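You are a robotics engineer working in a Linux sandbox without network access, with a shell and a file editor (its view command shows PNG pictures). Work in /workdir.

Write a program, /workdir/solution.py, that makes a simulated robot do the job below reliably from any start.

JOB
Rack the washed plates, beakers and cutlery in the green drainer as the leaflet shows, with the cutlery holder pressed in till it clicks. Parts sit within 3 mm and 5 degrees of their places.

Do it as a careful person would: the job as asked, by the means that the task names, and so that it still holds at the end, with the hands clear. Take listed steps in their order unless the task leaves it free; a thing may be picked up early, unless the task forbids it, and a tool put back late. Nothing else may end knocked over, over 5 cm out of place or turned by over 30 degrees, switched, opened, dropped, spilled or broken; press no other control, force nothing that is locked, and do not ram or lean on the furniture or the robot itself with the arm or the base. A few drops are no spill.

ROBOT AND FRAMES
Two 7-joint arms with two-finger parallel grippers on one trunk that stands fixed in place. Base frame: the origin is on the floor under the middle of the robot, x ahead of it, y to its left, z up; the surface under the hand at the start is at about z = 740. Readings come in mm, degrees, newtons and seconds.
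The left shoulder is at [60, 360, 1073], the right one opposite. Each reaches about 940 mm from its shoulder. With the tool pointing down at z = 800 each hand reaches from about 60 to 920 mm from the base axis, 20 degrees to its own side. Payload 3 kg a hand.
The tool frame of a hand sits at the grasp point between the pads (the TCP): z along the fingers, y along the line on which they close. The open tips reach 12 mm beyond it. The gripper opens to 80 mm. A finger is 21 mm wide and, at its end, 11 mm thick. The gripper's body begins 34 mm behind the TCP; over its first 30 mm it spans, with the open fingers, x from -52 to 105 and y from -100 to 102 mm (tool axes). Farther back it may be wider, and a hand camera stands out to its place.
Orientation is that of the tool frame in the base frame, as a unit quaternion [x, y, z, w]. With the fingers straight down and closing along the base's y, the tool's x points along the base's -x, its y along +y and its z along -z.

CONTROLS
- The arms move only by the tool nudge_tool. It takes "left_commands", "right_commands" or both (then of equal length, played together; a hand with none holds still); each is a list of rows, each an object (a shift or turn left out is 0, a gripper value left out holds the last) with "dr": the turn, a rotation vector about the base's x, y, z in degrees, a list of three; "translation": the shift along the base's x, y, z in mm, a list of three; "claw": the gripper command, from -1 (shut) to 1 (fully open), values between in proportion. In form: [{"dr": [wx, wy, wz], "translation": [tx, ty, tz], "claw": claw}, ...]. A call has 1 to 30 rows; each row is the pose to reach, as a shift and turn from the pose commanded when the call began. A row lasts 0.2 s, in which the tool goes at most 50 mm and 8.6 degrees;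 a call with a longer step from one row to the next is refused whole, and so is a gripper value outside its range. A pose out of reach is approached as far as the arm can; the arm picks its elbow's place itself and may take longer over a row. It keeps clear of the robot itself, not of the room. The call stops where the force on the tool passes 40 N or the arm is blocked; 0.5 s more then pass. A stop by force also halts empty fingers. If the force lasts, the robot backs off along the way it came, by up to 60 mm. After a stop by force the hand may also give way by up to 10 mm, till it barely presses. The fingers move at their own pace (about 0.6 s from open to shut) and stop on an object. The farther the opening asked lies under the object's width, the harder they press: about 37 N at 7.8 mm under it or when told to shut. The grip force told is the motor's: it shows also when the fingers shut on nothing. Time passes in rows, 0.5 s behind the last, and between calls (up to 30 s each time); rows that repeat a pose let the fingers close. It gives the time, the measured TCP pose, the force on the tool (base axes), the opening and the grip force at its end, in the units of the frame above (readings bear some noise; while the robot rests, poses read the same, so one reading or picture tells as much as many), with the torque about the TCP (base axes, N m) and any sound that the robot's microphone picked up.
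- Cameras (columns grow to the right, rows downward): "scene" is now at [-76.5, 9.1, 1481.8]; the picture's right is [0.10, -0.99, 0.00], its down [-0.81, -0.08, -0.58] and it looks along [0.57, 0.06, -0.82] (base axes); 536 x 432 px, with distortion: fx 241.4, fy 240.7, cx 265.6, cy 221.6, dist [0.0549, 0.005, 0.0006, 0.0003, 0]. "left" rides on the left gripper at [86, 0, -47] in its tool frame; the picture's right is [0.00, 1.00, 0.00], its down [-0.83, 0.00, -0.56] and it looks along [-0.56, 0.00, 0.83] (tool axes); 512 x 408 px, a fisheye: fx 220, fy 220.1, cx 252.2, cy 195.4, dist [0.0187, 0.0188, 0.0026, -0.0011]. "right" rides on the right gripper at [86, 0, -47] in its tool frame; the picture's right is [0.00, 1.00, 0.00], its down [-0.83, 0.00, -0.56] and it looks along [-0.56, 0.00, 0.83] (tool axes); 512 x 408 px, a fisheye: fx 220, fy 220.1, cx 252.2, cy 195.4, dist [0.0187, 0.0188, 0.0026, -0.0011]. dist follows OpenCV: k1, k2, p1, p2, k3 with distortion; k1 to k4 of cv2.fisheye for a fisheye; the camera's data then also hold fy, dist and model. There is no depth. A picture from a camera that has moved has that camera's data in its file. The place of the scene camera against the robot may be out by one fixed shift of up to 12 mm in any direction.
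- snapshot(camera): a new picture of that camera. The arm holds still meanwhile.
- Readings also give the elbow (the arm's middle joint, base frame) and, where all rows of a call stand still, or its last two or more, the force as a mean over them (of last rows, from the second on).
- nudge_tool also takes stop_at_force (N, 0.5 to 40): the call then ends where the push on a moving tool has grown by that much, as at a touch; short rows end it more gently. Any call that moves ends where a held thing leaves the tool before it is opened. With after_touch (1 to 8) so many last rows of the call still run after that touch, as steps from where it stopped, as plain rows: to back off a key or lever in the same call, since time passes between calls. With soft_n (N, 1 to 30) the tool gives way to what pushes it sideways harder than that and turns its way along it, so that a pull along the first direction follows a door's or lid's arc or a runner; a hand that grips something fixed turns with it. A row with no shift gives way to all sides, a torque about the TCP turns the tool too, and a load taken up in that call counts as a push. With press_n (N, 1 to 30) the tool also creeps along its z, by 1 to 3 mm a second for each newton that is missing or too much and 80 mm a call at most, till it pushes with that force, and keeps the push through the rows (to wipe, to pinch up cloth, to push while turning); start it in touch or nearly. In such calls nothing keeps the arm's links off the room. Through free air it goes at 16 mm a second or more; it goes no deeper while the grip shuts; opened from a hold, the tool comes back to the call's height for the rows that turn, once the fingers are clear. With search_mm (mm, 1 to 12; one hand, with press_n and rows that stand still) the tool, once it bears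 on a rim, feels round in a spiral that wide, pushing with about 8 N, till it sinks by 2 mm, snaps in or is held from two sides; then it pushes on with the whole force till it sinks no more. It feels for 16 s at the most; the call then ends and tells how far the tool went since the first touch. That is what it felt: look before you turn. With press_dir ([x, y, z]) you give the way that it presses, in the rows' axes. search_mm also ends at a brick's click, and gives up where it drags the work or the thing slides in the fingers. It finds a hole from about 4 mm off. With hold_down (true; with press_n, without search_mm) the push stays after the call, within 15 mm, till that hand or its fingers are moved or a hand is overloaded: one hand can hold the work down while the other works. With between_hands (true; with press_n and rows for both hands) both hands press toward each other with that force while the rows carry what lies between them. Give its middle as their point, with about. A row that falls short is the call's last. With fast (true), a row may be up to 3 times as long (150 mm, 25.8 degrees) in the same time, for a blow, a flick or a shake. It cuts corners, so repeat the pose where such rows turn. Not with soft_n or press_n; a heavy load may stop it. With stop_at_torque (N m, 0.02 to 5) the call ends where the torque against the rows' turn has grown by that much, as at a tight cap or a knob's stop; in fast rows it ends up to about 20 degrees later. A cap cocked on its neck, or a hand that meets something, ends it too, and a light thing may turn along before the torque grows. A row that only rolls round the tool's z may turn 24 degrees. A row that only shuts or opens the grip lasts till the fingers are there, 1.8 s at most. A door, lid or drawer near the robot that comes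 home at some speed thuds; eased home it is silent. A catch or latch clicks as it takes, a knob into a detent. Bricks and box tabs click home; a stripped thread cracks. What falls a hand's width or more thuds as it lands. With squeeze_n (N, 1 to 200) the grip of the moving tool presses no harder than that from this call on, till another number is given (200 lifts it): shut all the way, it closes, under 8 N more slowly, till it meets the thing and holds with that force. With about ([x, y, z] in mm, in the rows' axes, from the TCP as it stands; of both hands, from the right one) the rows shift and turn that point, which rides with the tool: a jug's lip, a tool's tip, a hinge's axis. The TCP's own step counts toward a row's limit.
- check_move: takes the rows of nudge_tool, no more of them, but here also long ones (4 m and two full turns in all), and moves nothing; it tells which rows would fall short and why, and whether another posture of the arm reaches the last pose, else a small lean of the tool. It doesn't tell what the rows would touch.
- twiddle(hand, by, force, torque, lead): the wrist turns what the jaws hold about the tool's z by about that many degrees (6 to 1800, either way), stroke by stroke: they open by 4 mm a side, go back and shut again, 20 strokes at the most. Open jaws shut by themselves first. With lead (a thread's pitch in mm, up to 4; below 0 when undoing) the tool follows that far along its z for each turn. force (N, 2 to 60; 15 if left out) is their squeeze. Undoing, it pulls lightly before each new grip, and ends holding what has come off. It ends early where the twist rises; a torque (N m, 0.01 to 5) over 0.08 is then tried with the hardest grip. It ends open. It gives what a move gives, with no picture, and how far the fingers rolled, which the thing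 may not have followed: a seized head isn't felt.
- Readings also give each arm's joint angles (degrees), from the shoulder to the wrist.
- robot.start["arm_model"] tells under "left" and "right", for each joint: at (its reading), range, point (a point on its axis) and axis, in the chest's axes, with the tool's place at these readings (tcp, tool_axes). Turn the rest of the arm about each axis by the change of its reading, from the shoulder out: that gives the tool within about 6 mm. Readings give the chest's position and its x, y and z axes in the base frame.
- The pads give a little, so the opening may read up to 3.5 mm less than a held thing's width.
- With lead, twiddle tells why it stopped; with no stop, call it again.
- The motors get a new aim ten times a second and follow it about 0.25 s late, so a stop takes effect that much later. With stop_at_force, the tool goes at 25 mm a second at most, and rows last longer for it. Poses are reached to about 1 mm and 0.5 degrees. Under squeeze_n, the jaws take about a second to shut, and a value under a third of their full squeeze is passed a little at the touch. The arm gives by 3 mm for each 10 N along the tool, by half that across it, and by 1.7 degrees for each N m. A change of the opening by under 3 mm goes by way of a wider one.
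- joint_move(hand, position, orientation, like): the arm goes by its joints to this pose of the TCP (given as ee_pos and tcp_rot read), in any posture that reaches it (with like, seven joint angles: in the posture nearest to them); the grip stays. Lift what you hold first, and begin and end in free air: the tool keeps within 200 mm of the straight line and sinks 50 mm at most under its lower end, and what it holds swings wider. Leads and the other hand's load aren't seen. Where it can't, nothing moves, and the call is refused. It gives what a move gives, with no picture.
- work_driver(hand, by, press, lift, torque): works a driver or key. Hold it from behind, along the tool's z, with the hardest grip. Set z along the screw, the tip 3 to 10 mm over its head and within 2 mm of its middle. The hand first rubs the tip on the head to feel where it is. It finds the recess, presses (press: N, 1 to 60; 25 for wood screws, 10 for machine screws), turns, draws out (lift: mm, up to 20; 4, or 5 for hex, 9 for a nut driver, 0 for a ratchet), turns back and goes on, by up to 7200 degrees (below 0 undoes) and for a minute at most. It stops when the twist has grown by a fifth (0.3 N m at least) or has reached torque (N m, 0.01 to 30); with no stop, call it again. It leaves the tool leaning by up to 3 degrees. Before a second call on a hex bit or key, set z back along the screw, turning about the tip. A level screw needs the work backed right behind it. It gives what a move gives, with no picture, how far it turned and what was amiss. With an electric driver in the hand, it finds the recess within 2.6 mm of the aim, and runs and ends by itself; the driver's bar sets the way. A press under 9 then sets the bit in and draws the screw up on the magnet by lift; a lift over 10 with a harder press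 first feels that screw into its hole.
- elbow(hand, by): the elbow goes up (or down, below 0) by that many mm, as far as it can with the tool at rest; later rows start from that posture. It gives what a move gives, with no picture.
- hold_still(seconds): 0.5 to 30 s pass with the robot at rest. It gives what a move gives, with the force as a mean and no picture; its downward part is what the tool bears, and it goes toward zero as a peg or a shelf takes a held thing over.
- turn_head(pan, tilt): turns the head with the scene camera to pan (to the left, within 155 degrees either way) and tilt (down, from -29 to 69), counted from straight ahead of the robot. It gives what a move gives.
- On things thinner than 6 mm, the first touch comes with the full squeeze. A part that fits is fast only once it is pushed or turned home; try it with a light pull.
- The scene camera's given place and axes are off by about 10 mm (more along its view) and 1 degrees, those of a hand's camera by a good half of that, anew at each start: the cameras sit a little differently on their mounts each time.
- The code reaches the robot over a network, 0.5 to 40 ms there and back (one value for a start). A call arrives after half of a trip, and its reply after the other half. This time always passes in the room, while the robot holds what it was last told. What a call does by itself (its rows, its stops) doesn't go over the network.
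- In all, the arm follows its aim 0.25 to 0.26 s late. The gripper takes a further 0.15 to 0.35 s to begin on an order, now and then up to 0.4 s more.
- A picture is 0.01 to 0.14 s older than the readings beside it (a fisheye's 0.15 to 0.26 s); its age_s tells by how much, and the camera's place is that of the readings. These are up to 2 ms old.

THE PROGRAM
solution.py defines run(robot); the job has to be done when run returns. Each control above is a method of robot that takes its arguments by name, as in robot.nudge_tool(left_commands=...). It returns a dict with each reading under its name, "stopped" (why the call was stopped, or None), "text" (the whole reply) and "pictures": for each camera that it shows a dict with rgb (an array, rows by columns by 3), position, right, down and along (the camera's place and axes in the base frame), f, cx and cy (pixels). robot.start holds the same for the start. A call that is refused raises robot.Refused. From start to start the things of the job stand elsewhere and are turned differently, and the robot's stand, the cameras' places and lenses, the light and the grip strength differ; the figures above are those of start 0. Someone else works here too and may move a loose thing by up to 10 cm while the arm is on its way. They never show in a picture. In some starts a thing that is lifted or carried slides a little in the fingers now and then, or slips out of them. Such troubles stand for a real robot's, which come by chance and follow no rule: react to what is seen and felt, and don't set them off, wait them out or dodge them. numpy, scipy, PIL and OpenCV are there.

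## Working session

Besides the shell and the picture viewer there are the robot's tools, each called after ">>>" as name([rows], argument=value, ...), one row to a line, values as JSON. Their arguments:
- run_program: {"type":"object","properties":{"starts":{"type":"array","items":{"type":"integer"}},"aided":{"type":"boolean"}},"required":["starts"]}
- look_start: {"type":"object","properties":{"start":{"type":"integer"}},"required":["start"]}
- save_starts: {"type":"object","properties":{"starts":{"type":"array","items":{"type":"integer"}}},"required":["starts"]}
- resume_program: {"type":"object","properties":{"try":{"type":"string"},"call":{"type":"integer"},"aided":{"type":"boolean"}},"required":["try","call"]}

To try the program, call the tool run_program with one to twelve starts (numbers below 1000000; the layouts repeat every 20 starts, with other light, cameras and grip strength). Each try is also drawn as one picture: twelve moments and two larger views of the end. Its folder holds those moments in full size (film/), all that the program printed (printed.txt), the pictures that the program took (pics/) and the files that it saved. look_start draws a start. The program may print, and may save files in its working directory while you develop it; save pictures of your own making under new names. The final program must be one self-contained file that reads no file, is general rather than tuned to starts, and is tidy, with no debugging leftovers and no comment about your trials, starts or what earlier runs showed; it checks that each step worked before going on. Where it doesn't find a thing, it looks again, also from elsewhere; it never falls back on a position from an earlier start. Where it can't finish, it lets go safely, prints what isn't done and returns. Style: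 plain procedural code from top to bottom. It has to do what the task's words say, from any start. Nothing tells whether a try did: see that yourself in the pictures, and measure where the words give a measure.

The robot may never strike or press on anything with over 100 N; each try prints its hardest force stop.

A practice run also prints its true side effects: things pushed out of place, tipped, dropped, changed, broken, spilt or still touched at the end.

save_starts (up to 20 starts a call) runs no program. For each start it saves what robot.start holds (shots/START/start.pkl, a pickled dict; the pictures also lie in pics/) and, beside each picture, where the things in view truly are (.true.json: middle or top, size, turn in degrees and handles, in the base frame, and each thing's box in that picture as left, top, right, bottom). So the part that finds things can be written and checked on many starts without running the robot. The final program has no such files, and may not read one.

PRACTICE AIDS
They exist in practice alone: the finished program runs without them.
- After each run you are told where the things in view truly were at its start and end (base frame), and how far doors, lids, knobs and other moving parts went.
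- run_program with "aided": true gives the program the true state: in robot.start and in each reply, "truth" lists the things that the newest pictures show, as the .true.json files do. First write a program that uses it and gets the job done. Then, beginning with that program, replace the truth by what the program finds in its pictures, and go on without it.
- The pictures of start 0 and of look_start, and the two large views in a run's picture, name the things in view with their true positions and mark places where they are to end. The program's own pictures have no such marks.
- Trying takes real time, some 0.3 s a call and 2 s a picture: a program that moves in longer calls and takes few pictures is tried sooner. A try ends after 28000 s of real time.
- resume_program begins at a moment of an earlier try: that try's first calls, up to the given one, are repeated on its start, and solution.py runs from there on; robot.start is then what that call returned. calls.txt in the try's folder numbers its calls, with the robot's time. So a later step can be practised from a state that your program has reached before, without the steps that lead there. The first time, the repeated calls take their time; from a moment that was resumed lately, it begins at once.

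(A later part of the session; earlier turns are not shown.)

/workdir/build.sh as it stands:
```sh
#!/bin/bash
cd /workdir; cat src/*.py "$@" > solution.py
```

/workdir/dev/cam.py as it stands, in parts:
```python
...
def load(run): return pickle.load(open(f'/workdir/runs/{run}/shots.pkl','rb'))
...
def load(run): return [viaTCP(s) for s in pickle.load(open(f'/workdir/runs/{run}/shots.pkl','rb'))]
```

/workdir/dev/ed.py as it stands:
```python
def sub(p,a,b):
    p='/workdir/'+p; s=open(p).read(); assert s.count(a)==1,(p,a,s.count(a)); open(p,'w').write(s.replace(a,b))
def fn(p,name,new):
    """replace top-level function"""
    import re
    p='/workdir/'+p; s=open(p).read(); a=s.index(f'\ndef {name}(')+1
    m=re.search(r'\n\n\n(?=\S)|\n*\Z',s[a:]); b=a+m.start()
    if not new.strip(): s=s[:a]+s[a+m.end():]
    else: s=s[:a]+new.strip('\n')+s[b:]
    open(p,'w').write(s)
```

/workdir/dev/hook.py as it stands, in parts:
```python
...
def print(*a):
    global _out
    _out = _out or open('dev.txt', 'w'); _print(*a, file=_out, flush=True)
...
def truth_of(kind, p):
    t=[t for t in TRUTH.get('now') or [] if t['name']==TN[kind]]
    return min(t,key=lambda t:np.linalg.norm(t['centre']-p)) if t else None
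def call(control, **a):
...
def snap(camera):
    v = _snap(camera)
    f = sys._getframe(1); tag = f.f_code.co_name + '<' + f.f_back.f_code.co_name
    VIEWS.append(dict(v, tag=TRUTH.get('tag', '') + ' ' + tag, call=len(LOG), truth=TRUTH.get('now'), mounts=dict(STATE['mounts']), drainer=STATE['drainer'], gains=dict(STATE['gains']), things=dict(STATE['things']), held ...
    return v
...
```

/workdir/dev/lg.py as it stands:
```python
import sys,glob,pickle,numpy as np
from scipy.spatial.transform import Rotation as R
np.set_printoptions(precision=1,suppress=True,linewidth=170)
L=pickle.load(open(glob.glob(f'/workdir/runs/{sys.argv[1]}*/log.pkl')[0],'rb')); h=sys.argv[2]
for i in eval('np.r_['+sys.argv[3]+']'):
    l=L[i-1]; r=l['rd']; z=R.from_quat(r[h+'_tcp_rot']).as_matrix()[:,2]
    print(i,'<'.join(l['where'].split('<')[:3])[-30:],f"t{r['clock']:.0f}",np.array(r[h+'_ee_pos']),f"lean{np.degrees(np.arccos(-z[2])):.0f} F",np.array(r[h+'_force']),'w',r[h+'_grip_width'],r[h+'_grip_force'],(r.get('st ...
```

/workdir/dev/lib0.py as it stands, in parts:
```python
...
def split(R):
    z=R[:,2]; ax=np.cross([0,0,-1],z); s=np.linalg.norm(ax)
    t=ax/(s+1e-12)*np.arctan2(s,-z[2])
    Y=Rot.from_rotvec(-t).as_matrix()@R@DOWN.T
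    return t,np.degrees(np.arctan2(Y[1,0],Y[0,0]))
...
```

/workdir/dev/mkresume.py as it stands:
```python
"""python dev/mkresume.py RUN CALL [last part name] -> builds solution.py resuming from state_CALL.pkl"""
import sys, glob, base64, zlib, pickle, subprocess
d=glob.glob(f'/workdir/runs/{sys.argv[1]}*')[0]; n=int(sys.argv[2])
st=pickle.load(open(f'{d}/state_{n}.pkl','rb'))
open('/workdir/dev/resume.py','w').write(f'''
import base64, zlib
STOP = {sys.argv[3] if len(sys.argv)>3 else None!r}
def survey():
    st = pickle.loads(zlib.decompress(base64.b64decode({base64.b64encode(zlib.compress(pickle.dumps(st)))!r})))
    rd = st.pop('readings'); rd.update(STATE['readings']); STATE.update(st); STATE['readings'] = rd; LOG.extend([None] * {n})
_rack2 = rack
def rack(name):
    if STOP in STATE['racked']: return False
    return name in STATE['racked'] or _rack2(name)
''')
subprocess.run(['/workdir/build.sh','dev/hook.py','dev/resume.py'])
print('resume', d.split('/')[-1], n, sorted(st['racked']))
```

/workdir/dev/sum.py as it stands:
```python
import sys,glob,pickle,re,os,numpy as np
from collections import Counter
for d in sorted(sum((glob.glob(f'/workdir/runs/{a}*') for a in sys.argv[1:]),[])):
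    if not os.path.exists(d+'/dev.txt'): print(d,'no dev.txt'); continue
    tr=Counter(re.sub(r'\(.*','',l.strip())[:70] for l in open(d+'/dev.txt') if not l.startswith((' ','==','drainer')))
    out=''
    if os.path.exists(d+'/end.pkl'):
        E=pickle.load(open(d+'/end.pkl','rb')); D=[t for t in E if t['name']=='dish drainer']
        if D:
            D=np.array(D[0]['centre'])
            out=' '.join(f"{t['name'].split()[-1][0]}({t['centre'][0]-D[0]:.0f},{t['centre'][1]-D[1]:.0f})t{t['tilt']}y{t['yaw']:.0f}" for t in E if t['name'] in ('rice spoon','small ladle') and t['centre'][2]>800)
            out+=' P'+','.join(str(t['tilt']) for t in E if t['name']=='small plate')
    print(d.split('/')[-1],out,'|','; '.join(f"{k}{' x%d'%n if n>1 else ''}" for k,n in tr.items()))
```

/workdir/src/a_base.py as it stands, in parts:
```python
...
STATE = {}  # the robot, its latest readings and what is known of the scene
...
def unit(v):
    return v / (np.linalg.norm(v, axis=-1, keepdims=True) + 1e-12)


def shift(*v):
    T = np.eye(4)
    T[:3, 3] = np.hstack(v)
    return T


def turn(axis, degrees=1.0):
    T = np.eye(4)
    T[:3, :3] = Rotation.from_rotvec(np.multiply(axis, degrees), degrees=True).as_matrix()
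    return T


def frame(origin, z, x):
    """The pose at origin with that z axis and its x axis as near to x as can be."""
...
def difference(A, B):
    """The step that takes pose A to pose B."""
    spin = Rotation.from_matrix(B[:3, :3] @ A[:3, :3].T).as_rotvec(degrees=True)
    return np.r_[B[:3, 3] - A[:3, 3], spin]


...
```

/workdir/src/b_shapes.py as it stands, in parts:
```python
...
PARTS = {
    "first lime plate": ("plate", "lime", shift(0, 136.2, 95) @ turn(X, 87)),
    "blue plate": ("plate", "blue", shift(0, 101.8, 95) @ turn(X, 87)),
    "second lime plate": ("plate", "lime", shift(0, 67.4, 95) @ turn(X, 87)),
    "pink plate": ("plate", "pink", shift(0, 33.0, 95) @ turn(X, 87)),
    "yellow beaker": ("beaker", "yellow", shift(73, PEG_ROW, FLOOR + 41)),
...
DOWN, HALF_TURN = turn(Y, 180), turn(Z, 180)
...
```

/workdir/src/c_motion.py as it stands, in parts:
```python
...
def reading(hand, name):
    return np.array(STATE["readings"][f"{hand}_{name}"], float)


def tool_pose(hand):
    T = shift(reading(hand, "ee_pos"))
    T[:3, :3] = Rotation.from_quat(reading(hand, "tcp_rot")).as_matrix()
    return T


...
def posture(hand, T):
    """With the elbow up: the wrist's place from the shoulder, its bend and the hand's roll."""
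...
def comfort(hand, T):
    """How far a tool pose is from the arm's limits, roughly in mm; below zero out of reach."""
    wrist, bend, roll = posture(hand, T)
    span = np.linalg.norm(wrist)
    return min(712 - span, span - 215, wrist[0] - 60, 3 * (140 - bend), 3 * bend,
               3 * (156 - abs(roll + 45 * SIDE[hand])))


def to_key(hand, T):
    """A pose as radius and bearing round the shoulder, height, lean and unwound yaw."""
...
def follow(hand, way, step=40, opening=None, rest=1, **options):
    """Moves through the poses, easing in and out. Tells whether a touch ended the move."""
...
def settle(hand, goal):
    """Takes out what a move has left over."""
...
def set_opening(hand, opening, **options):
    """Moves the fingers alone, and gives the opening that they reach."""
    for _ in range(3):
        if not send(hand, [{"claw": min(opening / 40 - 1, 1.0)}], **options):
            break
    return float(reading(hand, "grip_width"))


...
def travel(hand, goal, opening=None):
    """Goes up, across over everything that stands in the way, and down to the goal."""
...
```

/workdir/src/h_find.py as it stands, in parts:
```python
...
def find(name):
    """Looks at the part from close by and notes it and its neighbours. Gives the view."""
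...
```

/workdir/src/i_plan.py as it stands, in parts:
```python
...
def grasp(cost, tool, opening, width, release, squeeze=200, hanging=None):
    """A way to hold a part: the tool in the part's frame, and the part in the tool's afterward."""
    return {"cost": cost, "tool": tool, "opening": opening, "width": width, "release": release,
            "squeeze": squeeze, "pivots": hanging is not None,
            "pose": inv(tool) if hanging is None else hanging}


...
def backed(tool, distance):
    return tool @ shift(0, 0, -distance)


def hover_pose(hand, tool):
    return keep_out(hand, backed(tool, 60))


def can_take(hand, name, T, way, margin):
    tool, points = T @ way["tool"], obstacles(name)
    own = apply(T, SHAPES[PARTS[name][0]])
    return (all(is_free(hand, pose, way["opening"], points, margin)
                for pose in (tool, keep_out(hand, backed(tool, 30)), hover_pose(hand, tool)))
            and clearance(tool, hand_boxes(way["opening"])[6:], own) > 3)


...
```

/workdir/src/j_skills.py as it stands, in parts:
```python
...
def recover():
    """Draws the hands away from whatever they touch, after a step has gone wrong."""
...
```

>>> run_program(starts=[102,105,106,113,117,118,119,100], aided=true)

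```text
start 102: the program ran to its end; ended at 602 s after 316 calls; force stops 0; side effects: none; picture: runs/022_start102/film.png
truly, at the start (base frame, mm): small plate middle [365.0, 345.0, 763.0], turned -90.0 degrees; small plate middle [561.0, 574.0, 763.0], turned 106.0 degrees; small plate middle [545.0, 345.0, 763.0], turned -90.0 degrees; small plate middle [354.0, 584.0, 763.0], turned 119.0 degrees; beaker middle [455.0, -411.0, 766.0], turned 170.0 degrees; beaker middle [664.0, -301.0, 781.0], turned 81.0 degrees; beaker middle [658.0, -107.0, 787.0], turned 138.0 degrees; rice spoon middle [440.0, -205.0, 755.0], turned 26.0 degrees; rice spoon middle [383.0, -205.0, 755.0], turned 26.0 degrees; small ladle middle [320.0, -223.0, 761.0], turned 100.0 degrees; cutlery holder middle [541.0, -213.0, 788.0], turned 119.0 degrees; dish drainer middle [455.0, 75.0, 794.0], turned -90.0 degrees; drainer leaflet middle [755.0, 190.0, 873.0], turned -89.0 degrees; long draining board middle [455.0, 140.0, 754.0], turned -90.0 degrees
truly, at the end (base frame, mm): small plate middle [455.0, 143.0, 844.0], turned -178.0 degrees; small plate middle [455.0, 170.0, 846.0], turned -161.0 degrees; small plate middle [455.0, 197.0, 847.0], turned 38.0 degrees; small plate middle [455.0, 99.0, 846.0], turned -135.0 degrees; beaker middle [380.0, 23.0, 811.0], turned 15.0 degrees; beaker middle [455.0, 22.0, 811.0], turned 145.0 degrees; beaker middle [527.0, 23.0, 811.0], turned -141.0 degrees; rice spoon middle [430.0, -148.0, 770.0], turned 90.0 degrees; rice spoon middle [498.0, -75.0, 850.0], turned -91.0 degrees; small ladle middle [456.0, -84.0, 866.0], turned -89.0 degrees; cutlery holder middle [455.0, -58.0, 808.0], turned 89.0 degrees
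real 909 racked 11

start 105: the program ran to its end; ended at 604 s after 307 calls; force stops 1, the hardest at 40 N; side effects: drain ladle is still touched; picture: runs/022_start105/film.png
truly, at the start (base frame, mm): small plate middle [345.0, 206.0, 763.0], turned -14.0 degrees; small plate middle [587.0, 368.0, 763.0], turned -172.0 degrees; small plate middle [545.0, 195.0, 763.0], turned -90.0 degrees; small plate middle [327.0, 409.0, 763.0], turned 94.0 degrees; beaker middle [675.0, -88.0, 775.0], turned 99.0 degrees; beaker middle [508.0, -321.0, 791.0], turned 102.0 degrees; beaker middle [681.0, -388.0, 781.0], turned 23.0 degrees; rice spoon middle [440.0, -355.0, 755.0], turned 27.0 degrees; rice spoon middle [383.0, -355.0, 755.0], turned 27.0 degrees; small ladle middle [320.0, -373.0, 761.0], turned 100.0 degrees; cutlery holder middle [520.0, -471.0, 788.0], turned -13.0 degrees; dish drainer middle [455.0, -75.0, 794.0], turned -90.0 degrees; long draining board middle [455.0, -10.0, 754.0], turned -90.0 degrees
truly, at the end (base frame, mm): small plate middle [455.0, -7.0, 846.0], turned 0.0 degrees; small plate middle [455.0, 27.0, 845.0], turned -179.0 degrees; small plate middle [455.0, 61.0, 846.0], turned -4.0 degrees; small plate middle [455.0, -41.0, 844.0], turned 174.0 degrees; beaker middle [382.0, -125.0, 811.0], turned -122.0 degrees; beaker middle [459.0, -125.0, 811.0], turned -167.0 degrees; beaker middle [531.0, -124.0, 811.0], turned 114.0 degrees; rice spoon middle [440.0, -355.0, 755.0], turned 27.0 degrees; rice spoon middle [383.0, -355.0, 755.0], turned 27.0 degrees; small ladle middle [378.0, -616.0, 1053.0], turned -180.0 degrees; cutlery holder middle [456.0, -206.0, 808.0], turned -90.0 degrees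; steaming rack middle [372.0, 984.0, 791.0], turned -90.0 degrees
real 876 racked 8

start 106: the program ran to its end; ended at 522 s after 275 calls; force stops 0; side effects: none; picture: runs/022_start106/film.png
truly, at the start (base frame, mm): small plate middle [365.0, 345.0, 763.0], turned -90.0 degrees; small plate middle [599.0, 573.0, 763.0], turned 9.0 degrees; small plate middle [545.0, 345.0, 763.0], turned -90.0 degrees; small plate middle [360.0, 621.0, 763.0], turned 73.0 degrees; beaker middle [686.0, -333.0, 766.0], turned -177.0 degrees; beaker middle [443.0, -399.0, 766.0], turned 21.0 degrees; beaker middle [685.0, -141.0, 781.0], turned 144.0 degrees; rice spoon middle [440.0, -205.0, 755.0], turned 26.0 degrees; rice spoon middle [383.0, -205.0, 755.0], turned 26.0 degrees; small ladle middle [320.0, -223.0, 761.0], turned 100.0 degrees; cutlery holder middle [554.0, -270.0, 788.0], turned 170.0 degrees; dish drainer middle [455.0, 75.0, 794.0], turned -90.0 degrees; long draining board middle [455.0, 140.0, 754.0], turned -90.0 degrees; drainer leaflet middle [805.0, 167.0, 873.0], turned -96.0 degrees
truly, at the end (base frame, mm): small plate middle [455.0, 143.0, 845.0], turned -16.0 degrees; small plate middle [455.0, 177.0, 846.0], turned -1.0 degrees; small plate middle [455.0, 211.0, 845.0], turned -6.0 degrees; small plate middle [455.0, 109.0, 845.0], turned 158.0 degrees; beaker middle [381.0, 25.0, 811.0], turned 157.0 degrees; beaker middle [456.0, 28.0, 811.0], turned -165.0 degrees; beaker middle [530.0, 26.0, 811.0], turned -144.0 degrees; rice spoon middle [440.0, -205.0, 755.0], turned 27.0 degrees; rice spoon middle [409.0, -252.0, 752.0], turned -91.0 degrees; small ladle middle [320.0, -223.0, 761.0], turned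 100.0 degrees; cutlery holder middle [456.0, -57.0, 808.0], turned 90.0 degrees
real 754 racked 8

start 113: the program ran to its end; ended at 462 s after 240 calls; force stops 0; side effects: none; picture: runs/022_start113/film.png
truly, at the start (base frame, mm): small plate middle [415.0, 345.0, 763.0], turned -90.0 degrees; small plate middle [641.0, 571.0, 763.0], turned -109.0 degrees; small plate middle [595.0, 345.0, 763.0], turned -90.0 degrees; small plate middle [401.0, 607.0, 763.0], turned 150.0 degrees; beaker middle [675.0, -220.0, 791.0], turned -142.0 degrees; beaker middle [572.0, -240.0, 791.0], turned 1.0 degrees; beaker middle [675.0, -68.0, 791.0], turned -113.0 degrees; rice spoon middle [490.0, -205.0, 755.0], turned 27.0 degrees; rice spoon middle [433.0, -205.0, 755.0], turned 27.0 degrees; small ladle middle [370.0, -223.0, 761.0], turned 101.0 degrees; cutlery holder middle [454.0, -417.0, 757.0], turned 69.0 degrees; long draining board middle [505.0, 140.0, 754.0], turned -90.0 degrees; dish drainer middle [505.0, 75.0, 794.0], turned -90.0 degrees; drainer leaflet middle [843.0, 152.0, 873.0], turned -85.0 degrees
truly, at the end (base frame, mm): small plate middle [505.0, 143.0, 846.0], turned -1.0 degrees; small plate middle [505.0, 177.0, 844.0], turned -174.0 degrees; small plate middle [505.0, 211.0, 846.0], turned -131.0 degrees; small plate middle [505.0, 109.0, 846.0], turned -180.0 degrees; beaker middle [432.0, 25.0, 811.0], turned -69.0 degrees; beaker middle [505.0, 25.0, 811.0], turned 69.0 degrees; beaker middle [581.0, 24.0, 811.0], turned -52.0 degrees; rice spoon middle [490.0, -205.0, 755.0], turned 27.0 degrees; rice spoon middle [433.0, -205.0, 755.0], turned 27.0 degrees; small ladle middle [370.0, -223.0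, 761.0], turned 100.0 degrees; cutlery holder middle [461.0, -404.0, 757.0], turned 68.0 degrees
real 640 racked 7

start 117: the program ran to its end; ended at 551 s after 274 calls; force stops 0; side effects: none; picture: runs/022_start117/film.png
truly, at the start (base frame, mm): small plate middle [403.0, 283.0, 763.0], turned -179.0 degrees; small plate middle [595.0, 475.0, 763.0], turned -90.0 degrees; small plate middle [595.0, 295.0, 763.0], turned -90.0 degrees; small plate middle [399.0, 510.0, 763.0], turned 25.0 degrees; beaker middle [705.0, -37.0, 787.0], turned -134.0 degrees; beaker middle [641.0, -386.0, 791.0], turned 22.0 degrees; beaker middle [733.0, -154.0, 766.0], turned -91.0 degrees; rice spoon middle [490.0, -255.0, 755.0], turned 26.0 degrees; rice spoon middle [433.0, -255.0, 755.0], turned 26.0 degrees; small ladle middle [370.0, -273.0, 761.0], turned 100.0 degrees; cutlery holder middle [484.0, -465.0, 757.0], turned 68.0 degrees; long draining board middle [505.0, 90.0, 754.0], turned -90.0 degrees; dish drainer middle [505.0, 25.0, 794.0], turned -90.0 degrees; drainer leaflet middle [866.0, 95.0, 873.0], turned -93.0 degrees
truly, at the end (base frame, mm): small plate middle [505.0, 93.0, 845.0], turned 179.0 degrees; small plate middle [505.0, 127.0, 845.0], turned -163.0 degrees; small plate middle [505.0, 161.0, 845.0], turned -6.0 degrees; small plate middle [505.0, 59.0, 844.0], turned 3.0 degrees; beaker middle [432.0, -26.0, 811.0], turned -46.0 degrees; beaker middle [508.0, -26.0, 811.0], turned 113.0 degrees; beaker middle [580.0, -25.0, 811.0], turned -20.0 degrees; rice spoon middle [490.0, -255.0, 755.0], turned 27.0 degrees; rice spoon middle [433.0, -255.0, 755.0], turned 27.0 degrees; small ladle middle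 [370.0, -273.0, 761.0], turned 100.0 degrees; cutlery holder middle [490.0, -451.0, 757.0], turned 71.0 degrees
real 740 racked 7

start 118: the program crashed; ended at 283 s after 143 calls; force stops 1, the hardest at 40 N; side effects: none; picture: runs/022_start118/film.png
truly, at the start (base frame, mm): small plate middle [365.0, 345.0, 763.0], turned -90.0 degrees; small plate middle [545.0, 525.0, 763.0], turned -90.0 degrees; small plate middle [602.0, 353.0, 763.0], turned -91.0 degrees; small plate middle [365.0, 525.0, 763.0], turned -90.0 degrees; beaker middle [585.0, -403.0, 781.0], turned 131.0 degrees; beaker middle [686.0, -232.0, 781.0], turned 52.0 degrees; beaker middle [678.0, 58.0, 787.0], turned -106.0 degrees; rice spoon middle [440.0, -205.0, 755.0], turned 27.0 degrees; rice spoon middle [383.0, -205.0, 755.0], turned 27.0 degrees; small ladle middle [320.0, -223.0, 761.0], turned 101.0 degrees; cutlery holder middle [565.0, -288.0, 788.0], turned -130.0 degrees; drainer leaflet middle [793.0, 85.0, 873.0], turned -89.0 degrees; long draining board middle [455.0, 140.0, 754.0], turned -90.0 degrees; dish drainer middle [455.0, 75.0, 794.0], turned -90.0 degrees
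truly, at the end (base frame, mm): small plate middle [455.0, 143.0, 844.0], turned -174.0 degrees; small plate middle [455.0, 177.0, 845.0], turned -164.0 degrees; small plate middle [455.0, 211.0, 846.0], turned -94.0 degrees; small plate middle [455.0, 109.0, 846.0], turned -7.0 degrees; beaker middle [585.0, -403.0, 781.0], turned 131.0 degrees; beaker middle [686.0, -232.0, 781.0], turned 52.0 degrees; beaker middle [679.0, 58.0, 786.0], turned -105.0 degrees; rice spoon middle [440.0, -205.0, 755.0], turned 27.0 degrees; rice spoon middle [383.0, -205.0, 755.0], turned 27.0 degrees; small ladle middle [320.0, -223.0, 761.0], turned 100.0 degrees; cutlery holder middle [565.0, -288.0, 788.0], turned -130.0 degrees; drainer leaflet middle [796.0, 86.0, 873.0], turned -89.0 degrees; dish drainer middle [455.0, 75.0, 794.0], turned -90.0 degrees; long draining board middle [455.0, 140.0, 754.0], turned -90.0 degrees
real 386 racked 4
Traceback (most recent call last):
  File "solution.py", line 1405, in rack
    hand = next((hand for hand in SIDE if STATE["held"][hand]), None) or take(name)
                                                                         ~~~~^^^^^^
  File "solution.py", line 1244, in take
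    first = find(name)
  File "solution.py", line 1030, in find
    view = look(hand, place, bearing(place - shoulder(hand)), 85 if kind in CUTLERY else 75)
  File "solution.py", line 564, in look
    travel(hand, T)
    ~~~~~~^^^^^^^^^
  File "solution.py", line 404, in travel
    follow(hand, [keep_out(hand, T) for T in way] + [goal], opening=opening, rest=2)
    ~~~~~~^^^^^^^^^^^^^^^^^^^^^^^^^^^^^^^^^^^^^^^^^^^^^^^^^^^^^^^^^^^^^^^^^^^^^^^^^^
  File "solution.py", line 338, in follow
    why = send(hand, [{"translation": s[:3], "dr": s[3:], **claw} for s in steps], **options)
  File "solution.py", line 319, in send
    raise RuntimeError(f"the {hand} hand fell short of its pose")
RuntimeError: the right hand fell short of its pose

During handling of the above exception, another exception occurred:

Traceback (most recent call last):
  File "solution.py", line 1491, in run
    _run(robot)
    ~~~~^^^^^^^
  File "solution.py", line 1439, in run
    if not rack(name):
           ~~~~^^^^^^
  File "solution.py", line 1480, in rack
    return _rack(name)
  File "solution.py", line 1411, in rack
    recover()
    ~~~~~~~^^
  File "solution.py", line 1398, in recover
    follow(hand, [backed(tool, 20), hover_pose(hand, tool)], step=15)
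    ~~~~~~^^^^^^^^^^^^^^^^^^^^^^^^^^^^^^^^^^^^^^^^^^^^^^^^^^^^^^^^^^^
  File "solution.py", line 338, in follow
    why = send(hand, [{"translation": s[:3], "dr": s[3:], **claw} for s in steps], **options)
  File "solution.py", line 319, in send
    raise RuntimeError(f"the {hand} hand fell short of its pose")
RuntimeError: the right hand fell short of its pose

start 119: the program ran to its end; ended at 165 s after 94 calls; force stops 0; side effects: none; picture: runs/022_start119/film.png
truly, at the start (base frame, mm): small plate middle [270.0, 330.0, 763.0], turned -148.0 degrees; small plate middle [537.0, 562.0, 763.0], turned 114.0 degrees; small plate middle [523.0, 305.0, 763.0], turned -82.0 degrees; small plate middle [281.0, 539.0, 763.0], turned -95.0 degrees; beaker middle [465.0, -437.0, 781.0], turned -61.0 degrees; beaker middle [641.0, -342.0, 765.0], turned 120.0 degrees; beaker middle [583.0, 78.0, 791.0], turned -90.0 degrees; rice spoon middle [390.0, -255.0, 755.0], turned 26.0 degrees; rice spoon middle [333.0, -255.0, 755.0], turned 26.0 degrees; small ladle middle [270.0, -273.0, 761.0], turned 101.0 degrees; cutlery holder middle [461.0, -305.0, 788.0], turned 4.0 degrees; drainer leaflet middle [749.0, 27.0, 873.0], turned -87.0 degrees; long draining board middle [405.0, 90.0, 754.0], turned -90.0 degrees; dish drainer middle [405.0, 25.0, 794.0], turned -90.0 degrees
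truly, at the end (base frame, mm): small plate middle [270.0, 330.0, 763.0], turned -148.0 degrees; small plate middle [537.0, 562.0, 763.0], turned 114.0 degrees; small plate middle [779.0, 543.0, 753.0], turned -110.0 degrees; small plate middle [281.0, 539.0, 763.0], turned -95.0 degrees; beaker middle [465.0, -437.0, 781.0], turned -61.0 degrees; beaker middle [641.0, -342.0, 765.0], turned 120.0 degrees; beaker middle [583.0, 78.0, 791.0], turned -90.0 degrees; rice spoon middle [390.0, -255.0, 755.0], turned 26.0 degrees; rice spoon middle [333.0, -255.0, 755.0], turned 26.0 degrees; small ladle middle [270.0, -273.0, 761.0], turned 100.0 degrees; cutlery holder middle [461.0, -305.0, 788.0], turned 4.0 degrees
real 202 racked 0

start 100: the program ran to its end; ended at 651 s after 344 calls; force stops 0; side effects: none; picture: runs/022_start100/film.png
truly, at the start (base frame, mm): small plate middle [315.0, 295.0, 763.0], turned -90.0 degrees; small plate middle [561.0, 502.0, 763.0], turned 109.0 degrees; small plate middle [495.0, 295.0, 763.0], turned -90.0 degrees; small plate middle [322.0, 549.0, 763.0], turned -2.0 degrees; beaker middle [358.0, -415.0, 787.0], turned 136.0 degrees; beaker middle [615.0, -359.0, 781.0], turned 126.0 degrees; beaker middle [581.0, -156.0, 791.0], turned 21.0 degrees; rice spoon middle [390.0, -255.0, 755.0], turned 27.0 degrees; rice spoon middle [333.0, -255.0, 755.0], turned 27.0 degrees; small ladle middle [270.0, -273.0, 761.0], turned 101.0 degrees; cutlery holder middle [465.0, -240.0, 788.0], turned -179.0 degrees; drainer leaflet middle [761.0, 165.0, 873.0], turned -86.0 degrees; dish drainer middle [405.0, 25.0, 794.0], turned -90.0 degrees; long draining board middle [405.0, 90.0, 754.0],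 turned -90.0 degrees
truly, at the end (base frame, mm): small plate middle [405.0, 93.0, 845.0], turned -1.0 degrees; small plate middle [405.0, 127.0, 846.0], turned 111.0 degrees; small plate middle [405.0, 161.0, 845.0], turned -1.0 degrees; small plate middle [405.0, 59.0, 845.0], turned -5.0 degrees; beaker middle [332.0, -26.0, 811.0], turned -52.0 degrees; beaker middle [409.0, -24.0, 811.0], turned -175.0 degrees; beaker middle [480.0, -25.0, 811.0], turned 96.0 degrees; rice spoon middle [390.0, -268.0, 755.0], turned 19.0 degrees; rice spoon middle [449.0, -125.0, 850.0], turned -84.0 degrees; small ladle middle [270.0, -273.0, 761.0], turned 100.0 degrees; cutlery holder middle [404.0, -108.0, 808.0], turned 89.0 degrees
real 919 racked 9
```

```bash
cd /workdir; python dev/sum.py 022
```

```text
022_start100  | blue plate: it slipped out of the fingers; purple beaker: it is no longer where it was; far spoon: the hand met something; far spoon: it is no longer where it was; near spoon: it is no longer where it was
022_start102  | blue plate: it is no longer where it was; pink plate: it slipped out of the fingers; cutlery holder: it did not click
022_start105  | pink plate: it does not go down; purple beaker: it is no longer where it was; orange beaker: stopped in row 11 ; far spoon: it is no longer where it was x3; far spoon: it does not go down x4
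022_start106  | far spoon: the fingers closed to 0 mm; far spoon: there is no way to take it x6
022_start113  | purple beaker: it is no longer where it was; cutlery holder: the hand met something x7
022_start117  | yellow beaker: there is no way to take it x5; cutlery holder: the hand met something x7
022_start118  | second lime plate: stopped in row 8 ; yellow beaker: the hand met something; yellow beaker: the right hand fell short of its pose x2
022_start119  | first lime plate: it slipped out of the fingers x4; first lime plate: there is no way to take it x3
```

```bash
cd /workdir && cut -c1-150 runs/022_start119/dev.txt | head -14; python dev/lg.py 022_start119 left 24:32,39:46,52:60; grep -B3 -A3 "pink plate: it slipped" runs/022_start102/dev.txt | cut -c1-150; grep -B2 -A1 "slipped" runs/022_start100/dev.txt | cut -c1-150
```

```text
drainer [404.8  24.7 749.7] 0.06 [array([ 3.5, -6.8, -5.9]), array([ 0. ,  1.5, -4.9])] leaflet [656.   18.7]
== first lime plate call 18 t 39
   grasp left at [522.4 304.7 761.7] tilt 1/-79 tool [  0.7   0.1 -62.5] cost 0 comfort 57 0.3s
   >> 31 nudge_tool row 1 (left hand): the held thing left the tool
first lime plate: it slipped out of the fingers
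   grasp left at [670.2 342.2 751.3] tilt 1/-60 tool [ 0.8  0.5 -5.1] cost 0 comfort 89 0.5s
   >> 45 nudge_tool row 5 (left hand): the held thing left the tool
first lime plate: it slipped out of the fingers
   grasp left at [670.8 337.  752. ] tilt 1/79 tool [ -0.5   0.1 -13.9] cost 0 comfort 91 0.3s
   >> 61 nudge_tool row 1 (left hand): the held thing left the tool
first lime plate: it slipped out of the fingers
   grasp left at [753.2 529.7 752. ] tilt 0/39 tool [-0.3  0.4 10. ] cost 0 comfort 69 0.6s
   >> 77 nudge_tool row 1 (left hand): the held thing left the tool
first lime plate: it slipped out of the fingers
24 send<follow<settle t56 [575.6 331.4 795.2] lean1 F [-0.3  0.   0.1] w 44.4 0.0 
25 send<follow<settle t57 [574.3 331.3 794. ] lean0 F [0.2 0.  0. ] w 44.4 0.1 
26 send<follow<settle t58 [574.5 331.3 795.1] lean0 F [0.7 0.6 0.8] w 44.4 0.0 
27 send<follow<take t60 [575.3 331.8 766. ] lean0 F [ 0.8 -0.3 -0.1] w 44.4 0.1 in row 8 (left hand): the force 
28 send<follow<take t61 [575.  331.9 767. ] lean0 F [-0.9 -1.   0.1] w 44.4 0.1 
29 send<set_opening<take t62 [575.1 331.9 767.1] lean0 F [0.4 0.4 0.1] w 32.4 12.5 
30 send<follow<take t67 [534.5 310.8 913.6] lean0 F [-0.1  0.  -0.8] w 32.4 12.5 
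31 send<set_opening<take t68 [534.6 310.7 913.6] lean0 F [-0.6 -0.3 -0.5] w 0.0 31.0 in row 1 (left hand): the held t
39 send<follow<travel t81 [675.1 400.3 815.8] lean1 F [-0.6 -0.5  0.1] w 44.2 0.1 
40 snap<snap<take t81 [675.1 400.3 815.8] lean1 F [-0.6 -0.5  0.1] w 44.2 0.1 
41 send<follow<take t83 [675.1 401.2 784.5] lean0 F [ 0.3 -1.5  0. ] w 44.2 0.0 
42 send<follow<take t85 [676.1 400.6 755.7] lean0 F [-1.3  0.3  2.4] w 44.2 0.0 in row 8 (left hand): the force 
43 send<follow<take t86 [676.2 400.8 756.9] lean0 F [0.2 0.  0.1] w 44.2 0.0 
44 send<set_opening<take t88 [676.2 400.8 756.9] lean1 F [-0.5 -0.6  0.9] w 31.3 13.3 
45 send<follow<take t89 [676.1 398.1 780.3] lean0 F [0.3 0.1 1.4] w 19.6 0.0 in row 5 (left hand): the held t
52 snap<snap<look t100 [677.7 347.1 894.3] lean19 F [ 0.  -0.2 -0.2] w 24.0 0.1 
53 send<follow<travel t103 [686.6 394.8 813.9] lean1 F [-0.8  0.   0.6] w 43.7 0.0 
54 snap<snap<take t103 [686.6 394.8 813.9] lean1 F [-0.8  0.   0.6] w 43.7 0.0 
55 send<follow<take t105 [686.  393.  784.5] lean0 F [0.4 0.  0.2] w 43.7 0.1 
56 send<follow<settle t106 [685.6 394.  784.4] lean0 F [ 0.5 -0.6  0.4] w 43.7 0.0 
57 send<follow<take t108 [685.9 394.  756. ] lean0 F [-0.1  0.2 -0.2] w 43.7 0.0 in row 8 (left hand): the force 
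58 send<follow<take t109 [685.9 394.  756. ] lean0 F [0.2 0.4 0.6] w 43.7 0.1 
59 send<set_opening<take t111 [686.  393.6 756.4] lean0 F [ 0.5  0.2 -0.7] w 32.3 11.9 
== pink plate call 91 t 179
   grasp left at [353.9 583.8 761.6] tilt 1/109 tool [ -1.4  -0.5 107.8] cost 0 comfort 44 0.5s
   >> 101 nudge_tool row 1 (left hand): the held thing left the tool
pink plate: it slipped out of the fingers
   grasp left at [287.6 567.1 760.9] tilt 2/-118 tool [  1.8  -0.9 -14.3] cost 0 comfort 41 0.6s
   hand: shift [-0.8 -8.7 -3.2] turn 7.1 w 7.4 err [ 1.1  0.7 -4.4] tilt 79.9/79
   sits 7.3 6.6 s0.88 err [ 2.1 -7.5 -3.9] tilt 80.5/86
   >> 49 nudge_tool heard: thud
   >> 49 nudge_tool row 9 (left hand): the held thing left the tool
blue plate: it slipped out of the fingers
   grasp left at [566.2 529.7 762.1] tilt 1/67 tool [-0.9  0.4 14.5] cost 0 comfort 68 0.5s
```

```bash
cd /workdir && cat > dev/x2.py <<'E'

def trial(name, lean, squeeze, rng, opening=44):
    hand = 'left'; first = find(name); T = STATE['things'][name][1]
    T = frame(T[:3, 3], Z, X)
    for spin in rng.permutation(np.arange(0, 360, 7)):
        if lean: tool = shift(0, 80, -12.2) @ turn(X, -lean) @ DOWN @ shift(0, -opening / 2 - 11, -12) @ shift(0, 11, 0) @ shift(0, 0, -11 * np.tan(np.radians(lean)))
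        else: tool = shift(0, 37, -9.3) @ DOWN @ shift(0, 22, -12)
        way = grasp(0, turn(Z, spin) @ tool, opening, 31, 20)
        if can_take(hand, name, T, way, 5) and comfort(hand, T @ way['tool']) > 25 and abs(to_key(hand, T @ way['tool'])[5]) < 100: break
    else: return
    tool = T @ way['tool']
    travel(hand, hover_pose(hand, tool), opening); follow(hand, [backed(tool, 25)]); settle(hand, backed(tool, 25))
    follow(hand, [backed(tool, -2)], step=6, stop_at_force=3); z0 = tool_pose(hand)[2, 3] - tool[2, 3]
    follow(hand, [backed(tool_pose(hand), 0.7)]); tool = tool_pose(hand)
    r = call('nudge_tool', left_commands=[{'claw': -1}], squeeze_n=squeeze); out = [f"{reading(hand, 'grip_width')}" + ('!' if r['stopped'] else '')]
    if r['stopped']: set_opening(hand, 0)
    inward = unit((T[:3, 3] - tool[:3, 3]) * [1, 1, 0]); hs = [8, 20, 35, 55]
    path = [shift(inward * (125 - np.sqrt(125 ** 2 - h ** 2)) + h * Z) @ tool for h in hs]
    for P in path:
        steps = [difference(tool_pose(hand), P) * k / 3 for k in (1, 2, 3)]
        r = call('nudge_tool', left_commands=[{'translation': s[:3].tolist()} for s in steps])
        out.append(f"{reading(hand, 'grip_width')}/{reading(hand, 'force')[2]:.0f}" + ('L' if 'left the' in (r['stopped'] or '') else '!' if r['stopped'] else ''))
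    snap(hand); t = truth_of('plate', T[:3, 3])
    print(f"T lean {lean} sq {squeeze} spin {spin} z{z0:.1f}", *out, 'tilt', t['tilt'])
    set_opening(hand, reading(hand, 'grip_width') - 1 if reading(hand, 'grip_width') > 2 else 30, squeeze_n=200)
    for P, w in ((path[2], 26), (path[1], 32), (path[0], 40)):
        steps = [difference(tool_pose(hand), P) * k / 3 for k in (1, 2, 3)]
        call('nudge_tool', left_commands=[{'translation': s[:3].tolist(), 'claw': w / 40 - 1} for s in steps])
    set_opening(hand, 46); follow(hand, [shift(0, 0, 70) @ tool])
def rack(name):
    rng = np.random.default_rng(int(STATE['drainer'][0, 3] * 100))
    for k in range(5):
        for j, (lean, sq) in enumerate([(0, 15), (0, 6), (0, 200), (10, 15), (10, 200), (10, 6)]):
            TRUTH['tag'] = name = list(PARTS)[(j + k) % 4]
            try: trial(name, lean, sq, rng)
            except RuntimeError as e: print('T', lean, sq, e); recover()
    return False
E
./build.sh dev/hook.py dev/x2.py && python -c "import solution"
```

```text
(no output)
```

>>> run_program(starts=[119,23], aided=true)

```text
start 119: the program ran to its end; ended at 708 s after 476 calls; force stops 1, the hardest at 40 N; side effects: none; picture: runs/023_start119/film.png
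truly, at the start (base frame, mm): small plate middle [270.0, 330.0, 763.0], turned -148.0 degrees; small plate middle [537.0, 562.0, 763.0], turned 114.0 degrees; small plate middle [523.0, 305.0, 763.0], turned -82.0 degrees; small plate middle [281.0, 539.0, 763.0], turned -95.0 degrees; beaker middle [465.0, -437.0, 781.0], turned -61.0 degrees; beaker middle [641.0, -342.0, 765.0], turned 120.0 degrees; beaker middle [583.0, 78.0, 791.0], turned -90.0 degrees; rice spoon middle [390.0, -255.0, 755.0], turned 26.0 degrees; rice spoon middle [333.0, -255.0, 755.0], turned 26.0 degrees; small ladle middle [270.0, -273.0, 761.0], turned 101.0 degrees; cutlery holder middle [461.0, -305.0, 788.0], turned 4.0 degrees; drainer leaflet middle [749.0, 27.0, 873.0], turned -87.0 degrees; long draining board middle [405.0, 90.0, 754.0], turned -90.0 degrees; dish drainer middle [405.0, 25.0, 794.0], turned -90.0 degrees
truly, at the end (base frame, mm): small plate middle [270.0, 330.0, 763.0], turned -148.0 degrees; small plate middle [515.0, 553.0, 763.0], turned 102.0 degrees; small plate middle [512.0, 289.0, 763.0], turned -74.0 degrees; small plate middle [288.0, 535.0, 763.0], turned -96.0 degrees; beaker middle [465.0, -437.0, 781.0], turned -61.0 degrees; beaker middle [641.0, -342.0, 765.0], turned 120.0 degrees; beaker middle [583.0, 78.0, 791.0], turned -90.0 degrees; rice spoon middle [390.0, -255.0, 755.0], turned 26.0 degrees; rice spoon middle [333.0, -255.0, 755.0], turned 26.0 degrees; small ladle middle [270.0, -273.0, 761.0], turned 100.0 degrees; cutlery holder middle [461.0, -305.0, 788.0], turned 4.0 degrees
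real 1052 racked 0

start 23: the program crashed; ended at 137 s after 78 calls; force stops 0; side effects: none; picture: runs/023_start23/film.png
truly, at the start (base frame, mm): small plate middle [365.0, 345.0, 763.0], turned -90.0 degrees; small plate middle [568.0, 561.0, 763.0], turned -167.0 degrees; small plate middle [545.0, 345.0, 763.0], turned -90.0 degrees; small plate middle [365.0, 525.0, 763.0], turned -90.0 degrees; beaker middle [572.0, -389.0, 781.0], turned 39.0 degrees; beaker middle [679.0, -331.0, 781.0], turned -164.0 degrees; beaker middle [692.0, -124.0, 781.0], turned -142.0 degrees; rice spoon middle [440.0, -205.0, 755.0], turned 26.0 degrees; rice spoon middle [383.0, -205.0, 755.0], turned 26.0 degrees; small ladle middle [320.0, -223.0, 761.0], turned 100.0 degrees; cutlery holder middle [513.0, -220.0, 788.0], turned 0.0 degrees; drainer leaflet middle [776.0, 173.0, 873.0], turned -90.0 degrees; long draining board middle [455.0, 140.0, 754.0], turned -90.0 degrees; dish drainer middle [455.0, 75.0, 794.0], turned -90.0 degrees
truly, at the end (base frame, mm): small plate middle [364.0, 348.0, 763.0], turned -87.0 degrees; small plate middle [559.0, 556.0, 763.0], turned -167.0 degrees; small plate middle [543.0, 348.0, 763.0], turned -90.0 degrees; small plate middle [365.0, 525.0, 763.0], turned -90.0 degrees; beaker middle [572.0, -389.0, 781.0], turned 39.0 degrees; beaker middle [679.0, -331.0, 781.0], turned -164.0 degrees; beaker middle [692.0, -124.0, 781.0], turned -142.0 degrees; rice spoon middle [440.0, -205.0, 755.0], turned 26.0 degrees; rice spoon middle [383.0, -205.0, 755.0], turned 26.0 degrees; small ladle middle [320.0, -223.0, 761.0], turned 100.0 degrees; cutlery holder middle [513.0, -220.0, 788.0], turned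 0.0 degrees; long draining board middle [455.0, 140.0, 754.0], turned -90.0 degrees; dish drainer middle [455.0, 75.0, 794.0], turned -90.0 degrees
real 216 racked 0
Traceback (most recent call last):
  File "solution.py", line 1534, in rack
    try: trial(name, lean, sq, rng)
         ~~~~~^^^^^^^^^^^^^^^^^^^^^
  File "solution.py", line 1528, in trial
    set_opening(hand, 46); follow(hand, [shift(0, 0, 70) @ tool])
                           ~~~~~~^^^^^^^^^^^^^^^^^^^^^^^^^^^^^^^^
  File "solution.py", line 338, in follow
    why = send(hand, [{"translation": s[:3], "dr": s[3:], **claw} for s in steps], **options)
  File "solution.py", line 319, in send
    raise RuntimeError(f"the {hand} hand fell short of its pose")
RuntimeError: the left hand fell short of its pose

During handling of the above exception, another exception occurred:

Traceback (most recent call last):
  File "solution.py", line 1491, in run
    _run(robot)
    ~~~~^^^^^^^
  File "solution.py", line 1439, in run
    if not rack(name):
           ~~~~^^^^^^
  File "solution.py", line 1535, in rack
    except RuntimeError as e: print('T', lean, sq, e); recover()
                                                       ~~~~~~~^^
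  File "solution.py", line 1398, in recover
    follow(hand, [backed(tool, 20), hover_pose(hand, tool)], step=15)
    ~~~~~~^^^^^^^^^^^^^^^^^^^^^^^^^^^^^^^^^^^^^^^^^^^^^^^^^^^^^^^^^^^
  File "solution.py", line 338, in follow
    why = send(hand, [{"translation": s[:3], "dr": s[3:], **claw} for s in steps], **options)
  File "solution.py", line 319, in send
    raise RuntimeError(f"the {hand} hand fell short of its pose")
RuntimeError: the left hand fell short of its pose
```

```bash
cd /workdir; cat runs/023*/dev.txt | grep '^T' | sort -k3,3n -k5,5n | cut -c8-; tail -4 runs/023_start23/dev.txt | cut -c1-200; python - <<'E'
exec(open('/workdir/dev/off.py').read())
for run,h in (('023_start23','left'),('022_start118','right')):
    L=pickle.load(open(f'/workdir/runs/{run}/log.pkl','rb'))
    for l in L[-5:]:
        r=l['rd']; T=shift(r[h+'_ee_pos']); T[:3,:3]=Rotation.from_quat(r[h+'_tcp_rot']).as_matrix(); w,b,ro=posture(h,T)
        print(l['where'][:28],T[:3,3].round(),r[h+'_joint angles'],'span',round(np.linalg.norm(w)),round(b),round(ro),[x[:150] for x in r['text'].split('\n') if 'reach' in x])
E
```

```text
0 sq 6 spin 280 z2.0 32.5 32.5/0 32.5/-0 32.5/-1 32.5/-1 tilt 0
0 sq 6 spin 294 z1.6 31.1 29.2/1 24.6/1L 20.9/0L 15.4/-0L tilt 0
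0 sq 6 spin 294 z2.0 32.8 28.9/0L 22.8/0 14.5/1 12.8/1L tilt 0
0 sq 6 spin 322 z3.1 31.5 29.1/0 25.3/0 21.5/0 16.7/1L tilt 28
0 sq 15 spin 350 z1.1 30.7 28.9/2 25.7/3 21.2/2 15.7/3 tilt 34
0 sq 15 spin 357 z1.9 30.9 28.1/2 24.8/2 20.8/4 16.6/0 tilt 31
0 sq 15 spin 357 z1.9 32.2 32.2/-0 32.2/1 32.2/-1 32.2/-1 tilt 0
0 sq 15 spin 42 z2.9 32.0 32.0/-0 32.0/-1 32.1/-1 32.1/-0 tilt 0
0 sq 15 spin 56 z2.8 30.4 29.2/0 24.7/2 21.0/4 16.5/3 tilt 32
0 sq 200 spin 0 z2.0 29.6 26.4/7 23.8/6 20.2/5 15.7/3 tilt 31
0 sq 200 spin 266 z2.5 30.1 29.1/8 26.1/5 22.1/4 17.6/2 tilt 31
0 sq 200 spin 49 z2.4 28.8 26.9/9 23.8/4 20.2/4 16.1/4 tilt 30
0 sq 200 spin 91 z1.3 31.2 29.5/3 25.4/8 22.6/6 16.9/5 tilt 33
topped in row 6 (left hand): the force on the tool passed its limit at 40 N (the readings are from after the stop); the commanded pose is now the measured one
10 sq 6 spin 28 z-1.3 28.2 26.0/2 23.4/1L 20.2/1 14.8/2 tilt 30
10 sq 6 spin 287 z-2.3 28.8 27.0/1 23.8/2L 20.0/-0L 9.8/1L tilt 21
10 sq 6 spin 315 z-2.5 26.7 25.3/0 22.9/0L 18.0/2 14.1/1L tilt 27
10 sq 6 spin 7 z-2.1 27.9 25.8/2 22.5/1L 20.9/0L 14.3/0 tilt 27
10 sq 15 spin 0 z-1.3 27.7 25.6/4 22.6/2 18.9/2 13.8/1 tilt 34
10 sq 15 spin 280 z-2.3 26.9 24.6/3 21.2/2 17.3/4 13.0/2 tilt 32
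10 sq 15 spin 301 z-2.7 28.2 26.0/2 22.8/3 18.7/2 14.3/4 tilt 32
10 sq 15 spin 357 z-1.1 27.6 25.6/1 22.2/2 18.7/2 14.6/1 tilt 32
10 sq 200 spin 266 z-2.4 26.6 25.6/4 21.8/5 18.0/3 13.4/4 tilt 33
10 sq 200 spin 294 z-1.8 25.8 24.9/6 21.1/5 17.8/4 12.7/4 tilt 33
10 sq 200 spin 329 z-1.5 26.9 25.3/6 21.8/5 18.0/4 13.0/4 tilt 33
10 sq 200 spin 336 z-2.0 26.8 25.5/7 22.2/6 17.9/5 13.9/4 tilt 31
 the left hand fell short of its pose
T lean 0 sq 200 spin 91 z1.3 31.2 29.5/3 25.4/8 22.6/6 16.9/5 tilt 33
   >> 76 nudge_tool left hand out of reach, approached as far as the arm can: row 2 (row 2: joint 4 at its end (1 is at the should
T 0 200 the left hand fell short of its pose
   >> 78 nudge_tool left hand out of reach, approached as far as the arm can: row 1 (row 1: joint 4 at its end (1 is at the should
trial<rack [305. 345. 774.] [-88.2, -25.8, 119.8, 168.9, 96.6, 22.3, 28.5] span 345 10 -85 []
send<set_opening<trial<rack [305. 345. 774.] [-88.2, -25.8, 119.7, 168.9, 96.6, 22.3, 28.5] span 345 10 -85 []
send<follow<trial<rack [307. 345. 813.] [-59.1, -46.9, 95.4, 173.7, 89.8, 47.0, 40.4] span 168 4 91 ['left hand out of reach, approached as far as the arm can: row 2 (row 2: joint 4 at its end (1 is at the shoulder); short by 7.0 mm and 0.0 degrees)']
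send<set_opening<recover<rac [307. 345. 813.] [-59.1, -46.9, 95.4, 173.7, 89.8, 46.9, 40.4] span 168 5 91 []
send<follow<recover<rack [308. 345. 815.] [-58.2, -50.6, 95.3, 173.7, 90.3, 50.6, 40.8] span 169 6 92 ['left hand out of reach, approached as far as the arm can: row 1 (row 1: joint 4 at its end (1 is at the shoulder); short by 4.0 mm and 0.0 degrees)']
send<set_opening<recover<rac [659.  26. 900.] [-29.1, 77.0, 78.6, 100.6, -88.5, 54.0, -208.9] span 554 19 -92 []
send<follow<recover<rack<rac [642.   7. 954.] [-34.7, 73.5, 84.4, 106.2, -85.0, 57.7, -208.9] span 531 22 -94 []
send<follow<travel<look<find [642.   7. 954.] [-34.9, 81.2, 89.2, 106.0, -91.3, 64.8, -208.7] span 531 22 -95 ['right hand out of reach, approached as far as the arm can: row 1 (row 1: joint 7 at its end (1 is at the shoulder); short by 1.0 mm and 3.0 degrees)']
send<set_opening<recover<rac [642.   7. 954.] [-34.9, 81.1, 89.2, 106.0, -91.3, 64.7, -208.7] span 531 22 -95 []
send<follow<recover<rack<rac [637.  -1. 977.] [-36.6, 81.5, 92.4, 107.6, -90.6, 67.7, -208.9] span 524 24 -96 ['right hand out of reach, approached as far as the arm can: row 3 (row 3: joint 7 at its end (1 is at the shoulder); short by 6.0 mm and 0.0 degrees)']
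```

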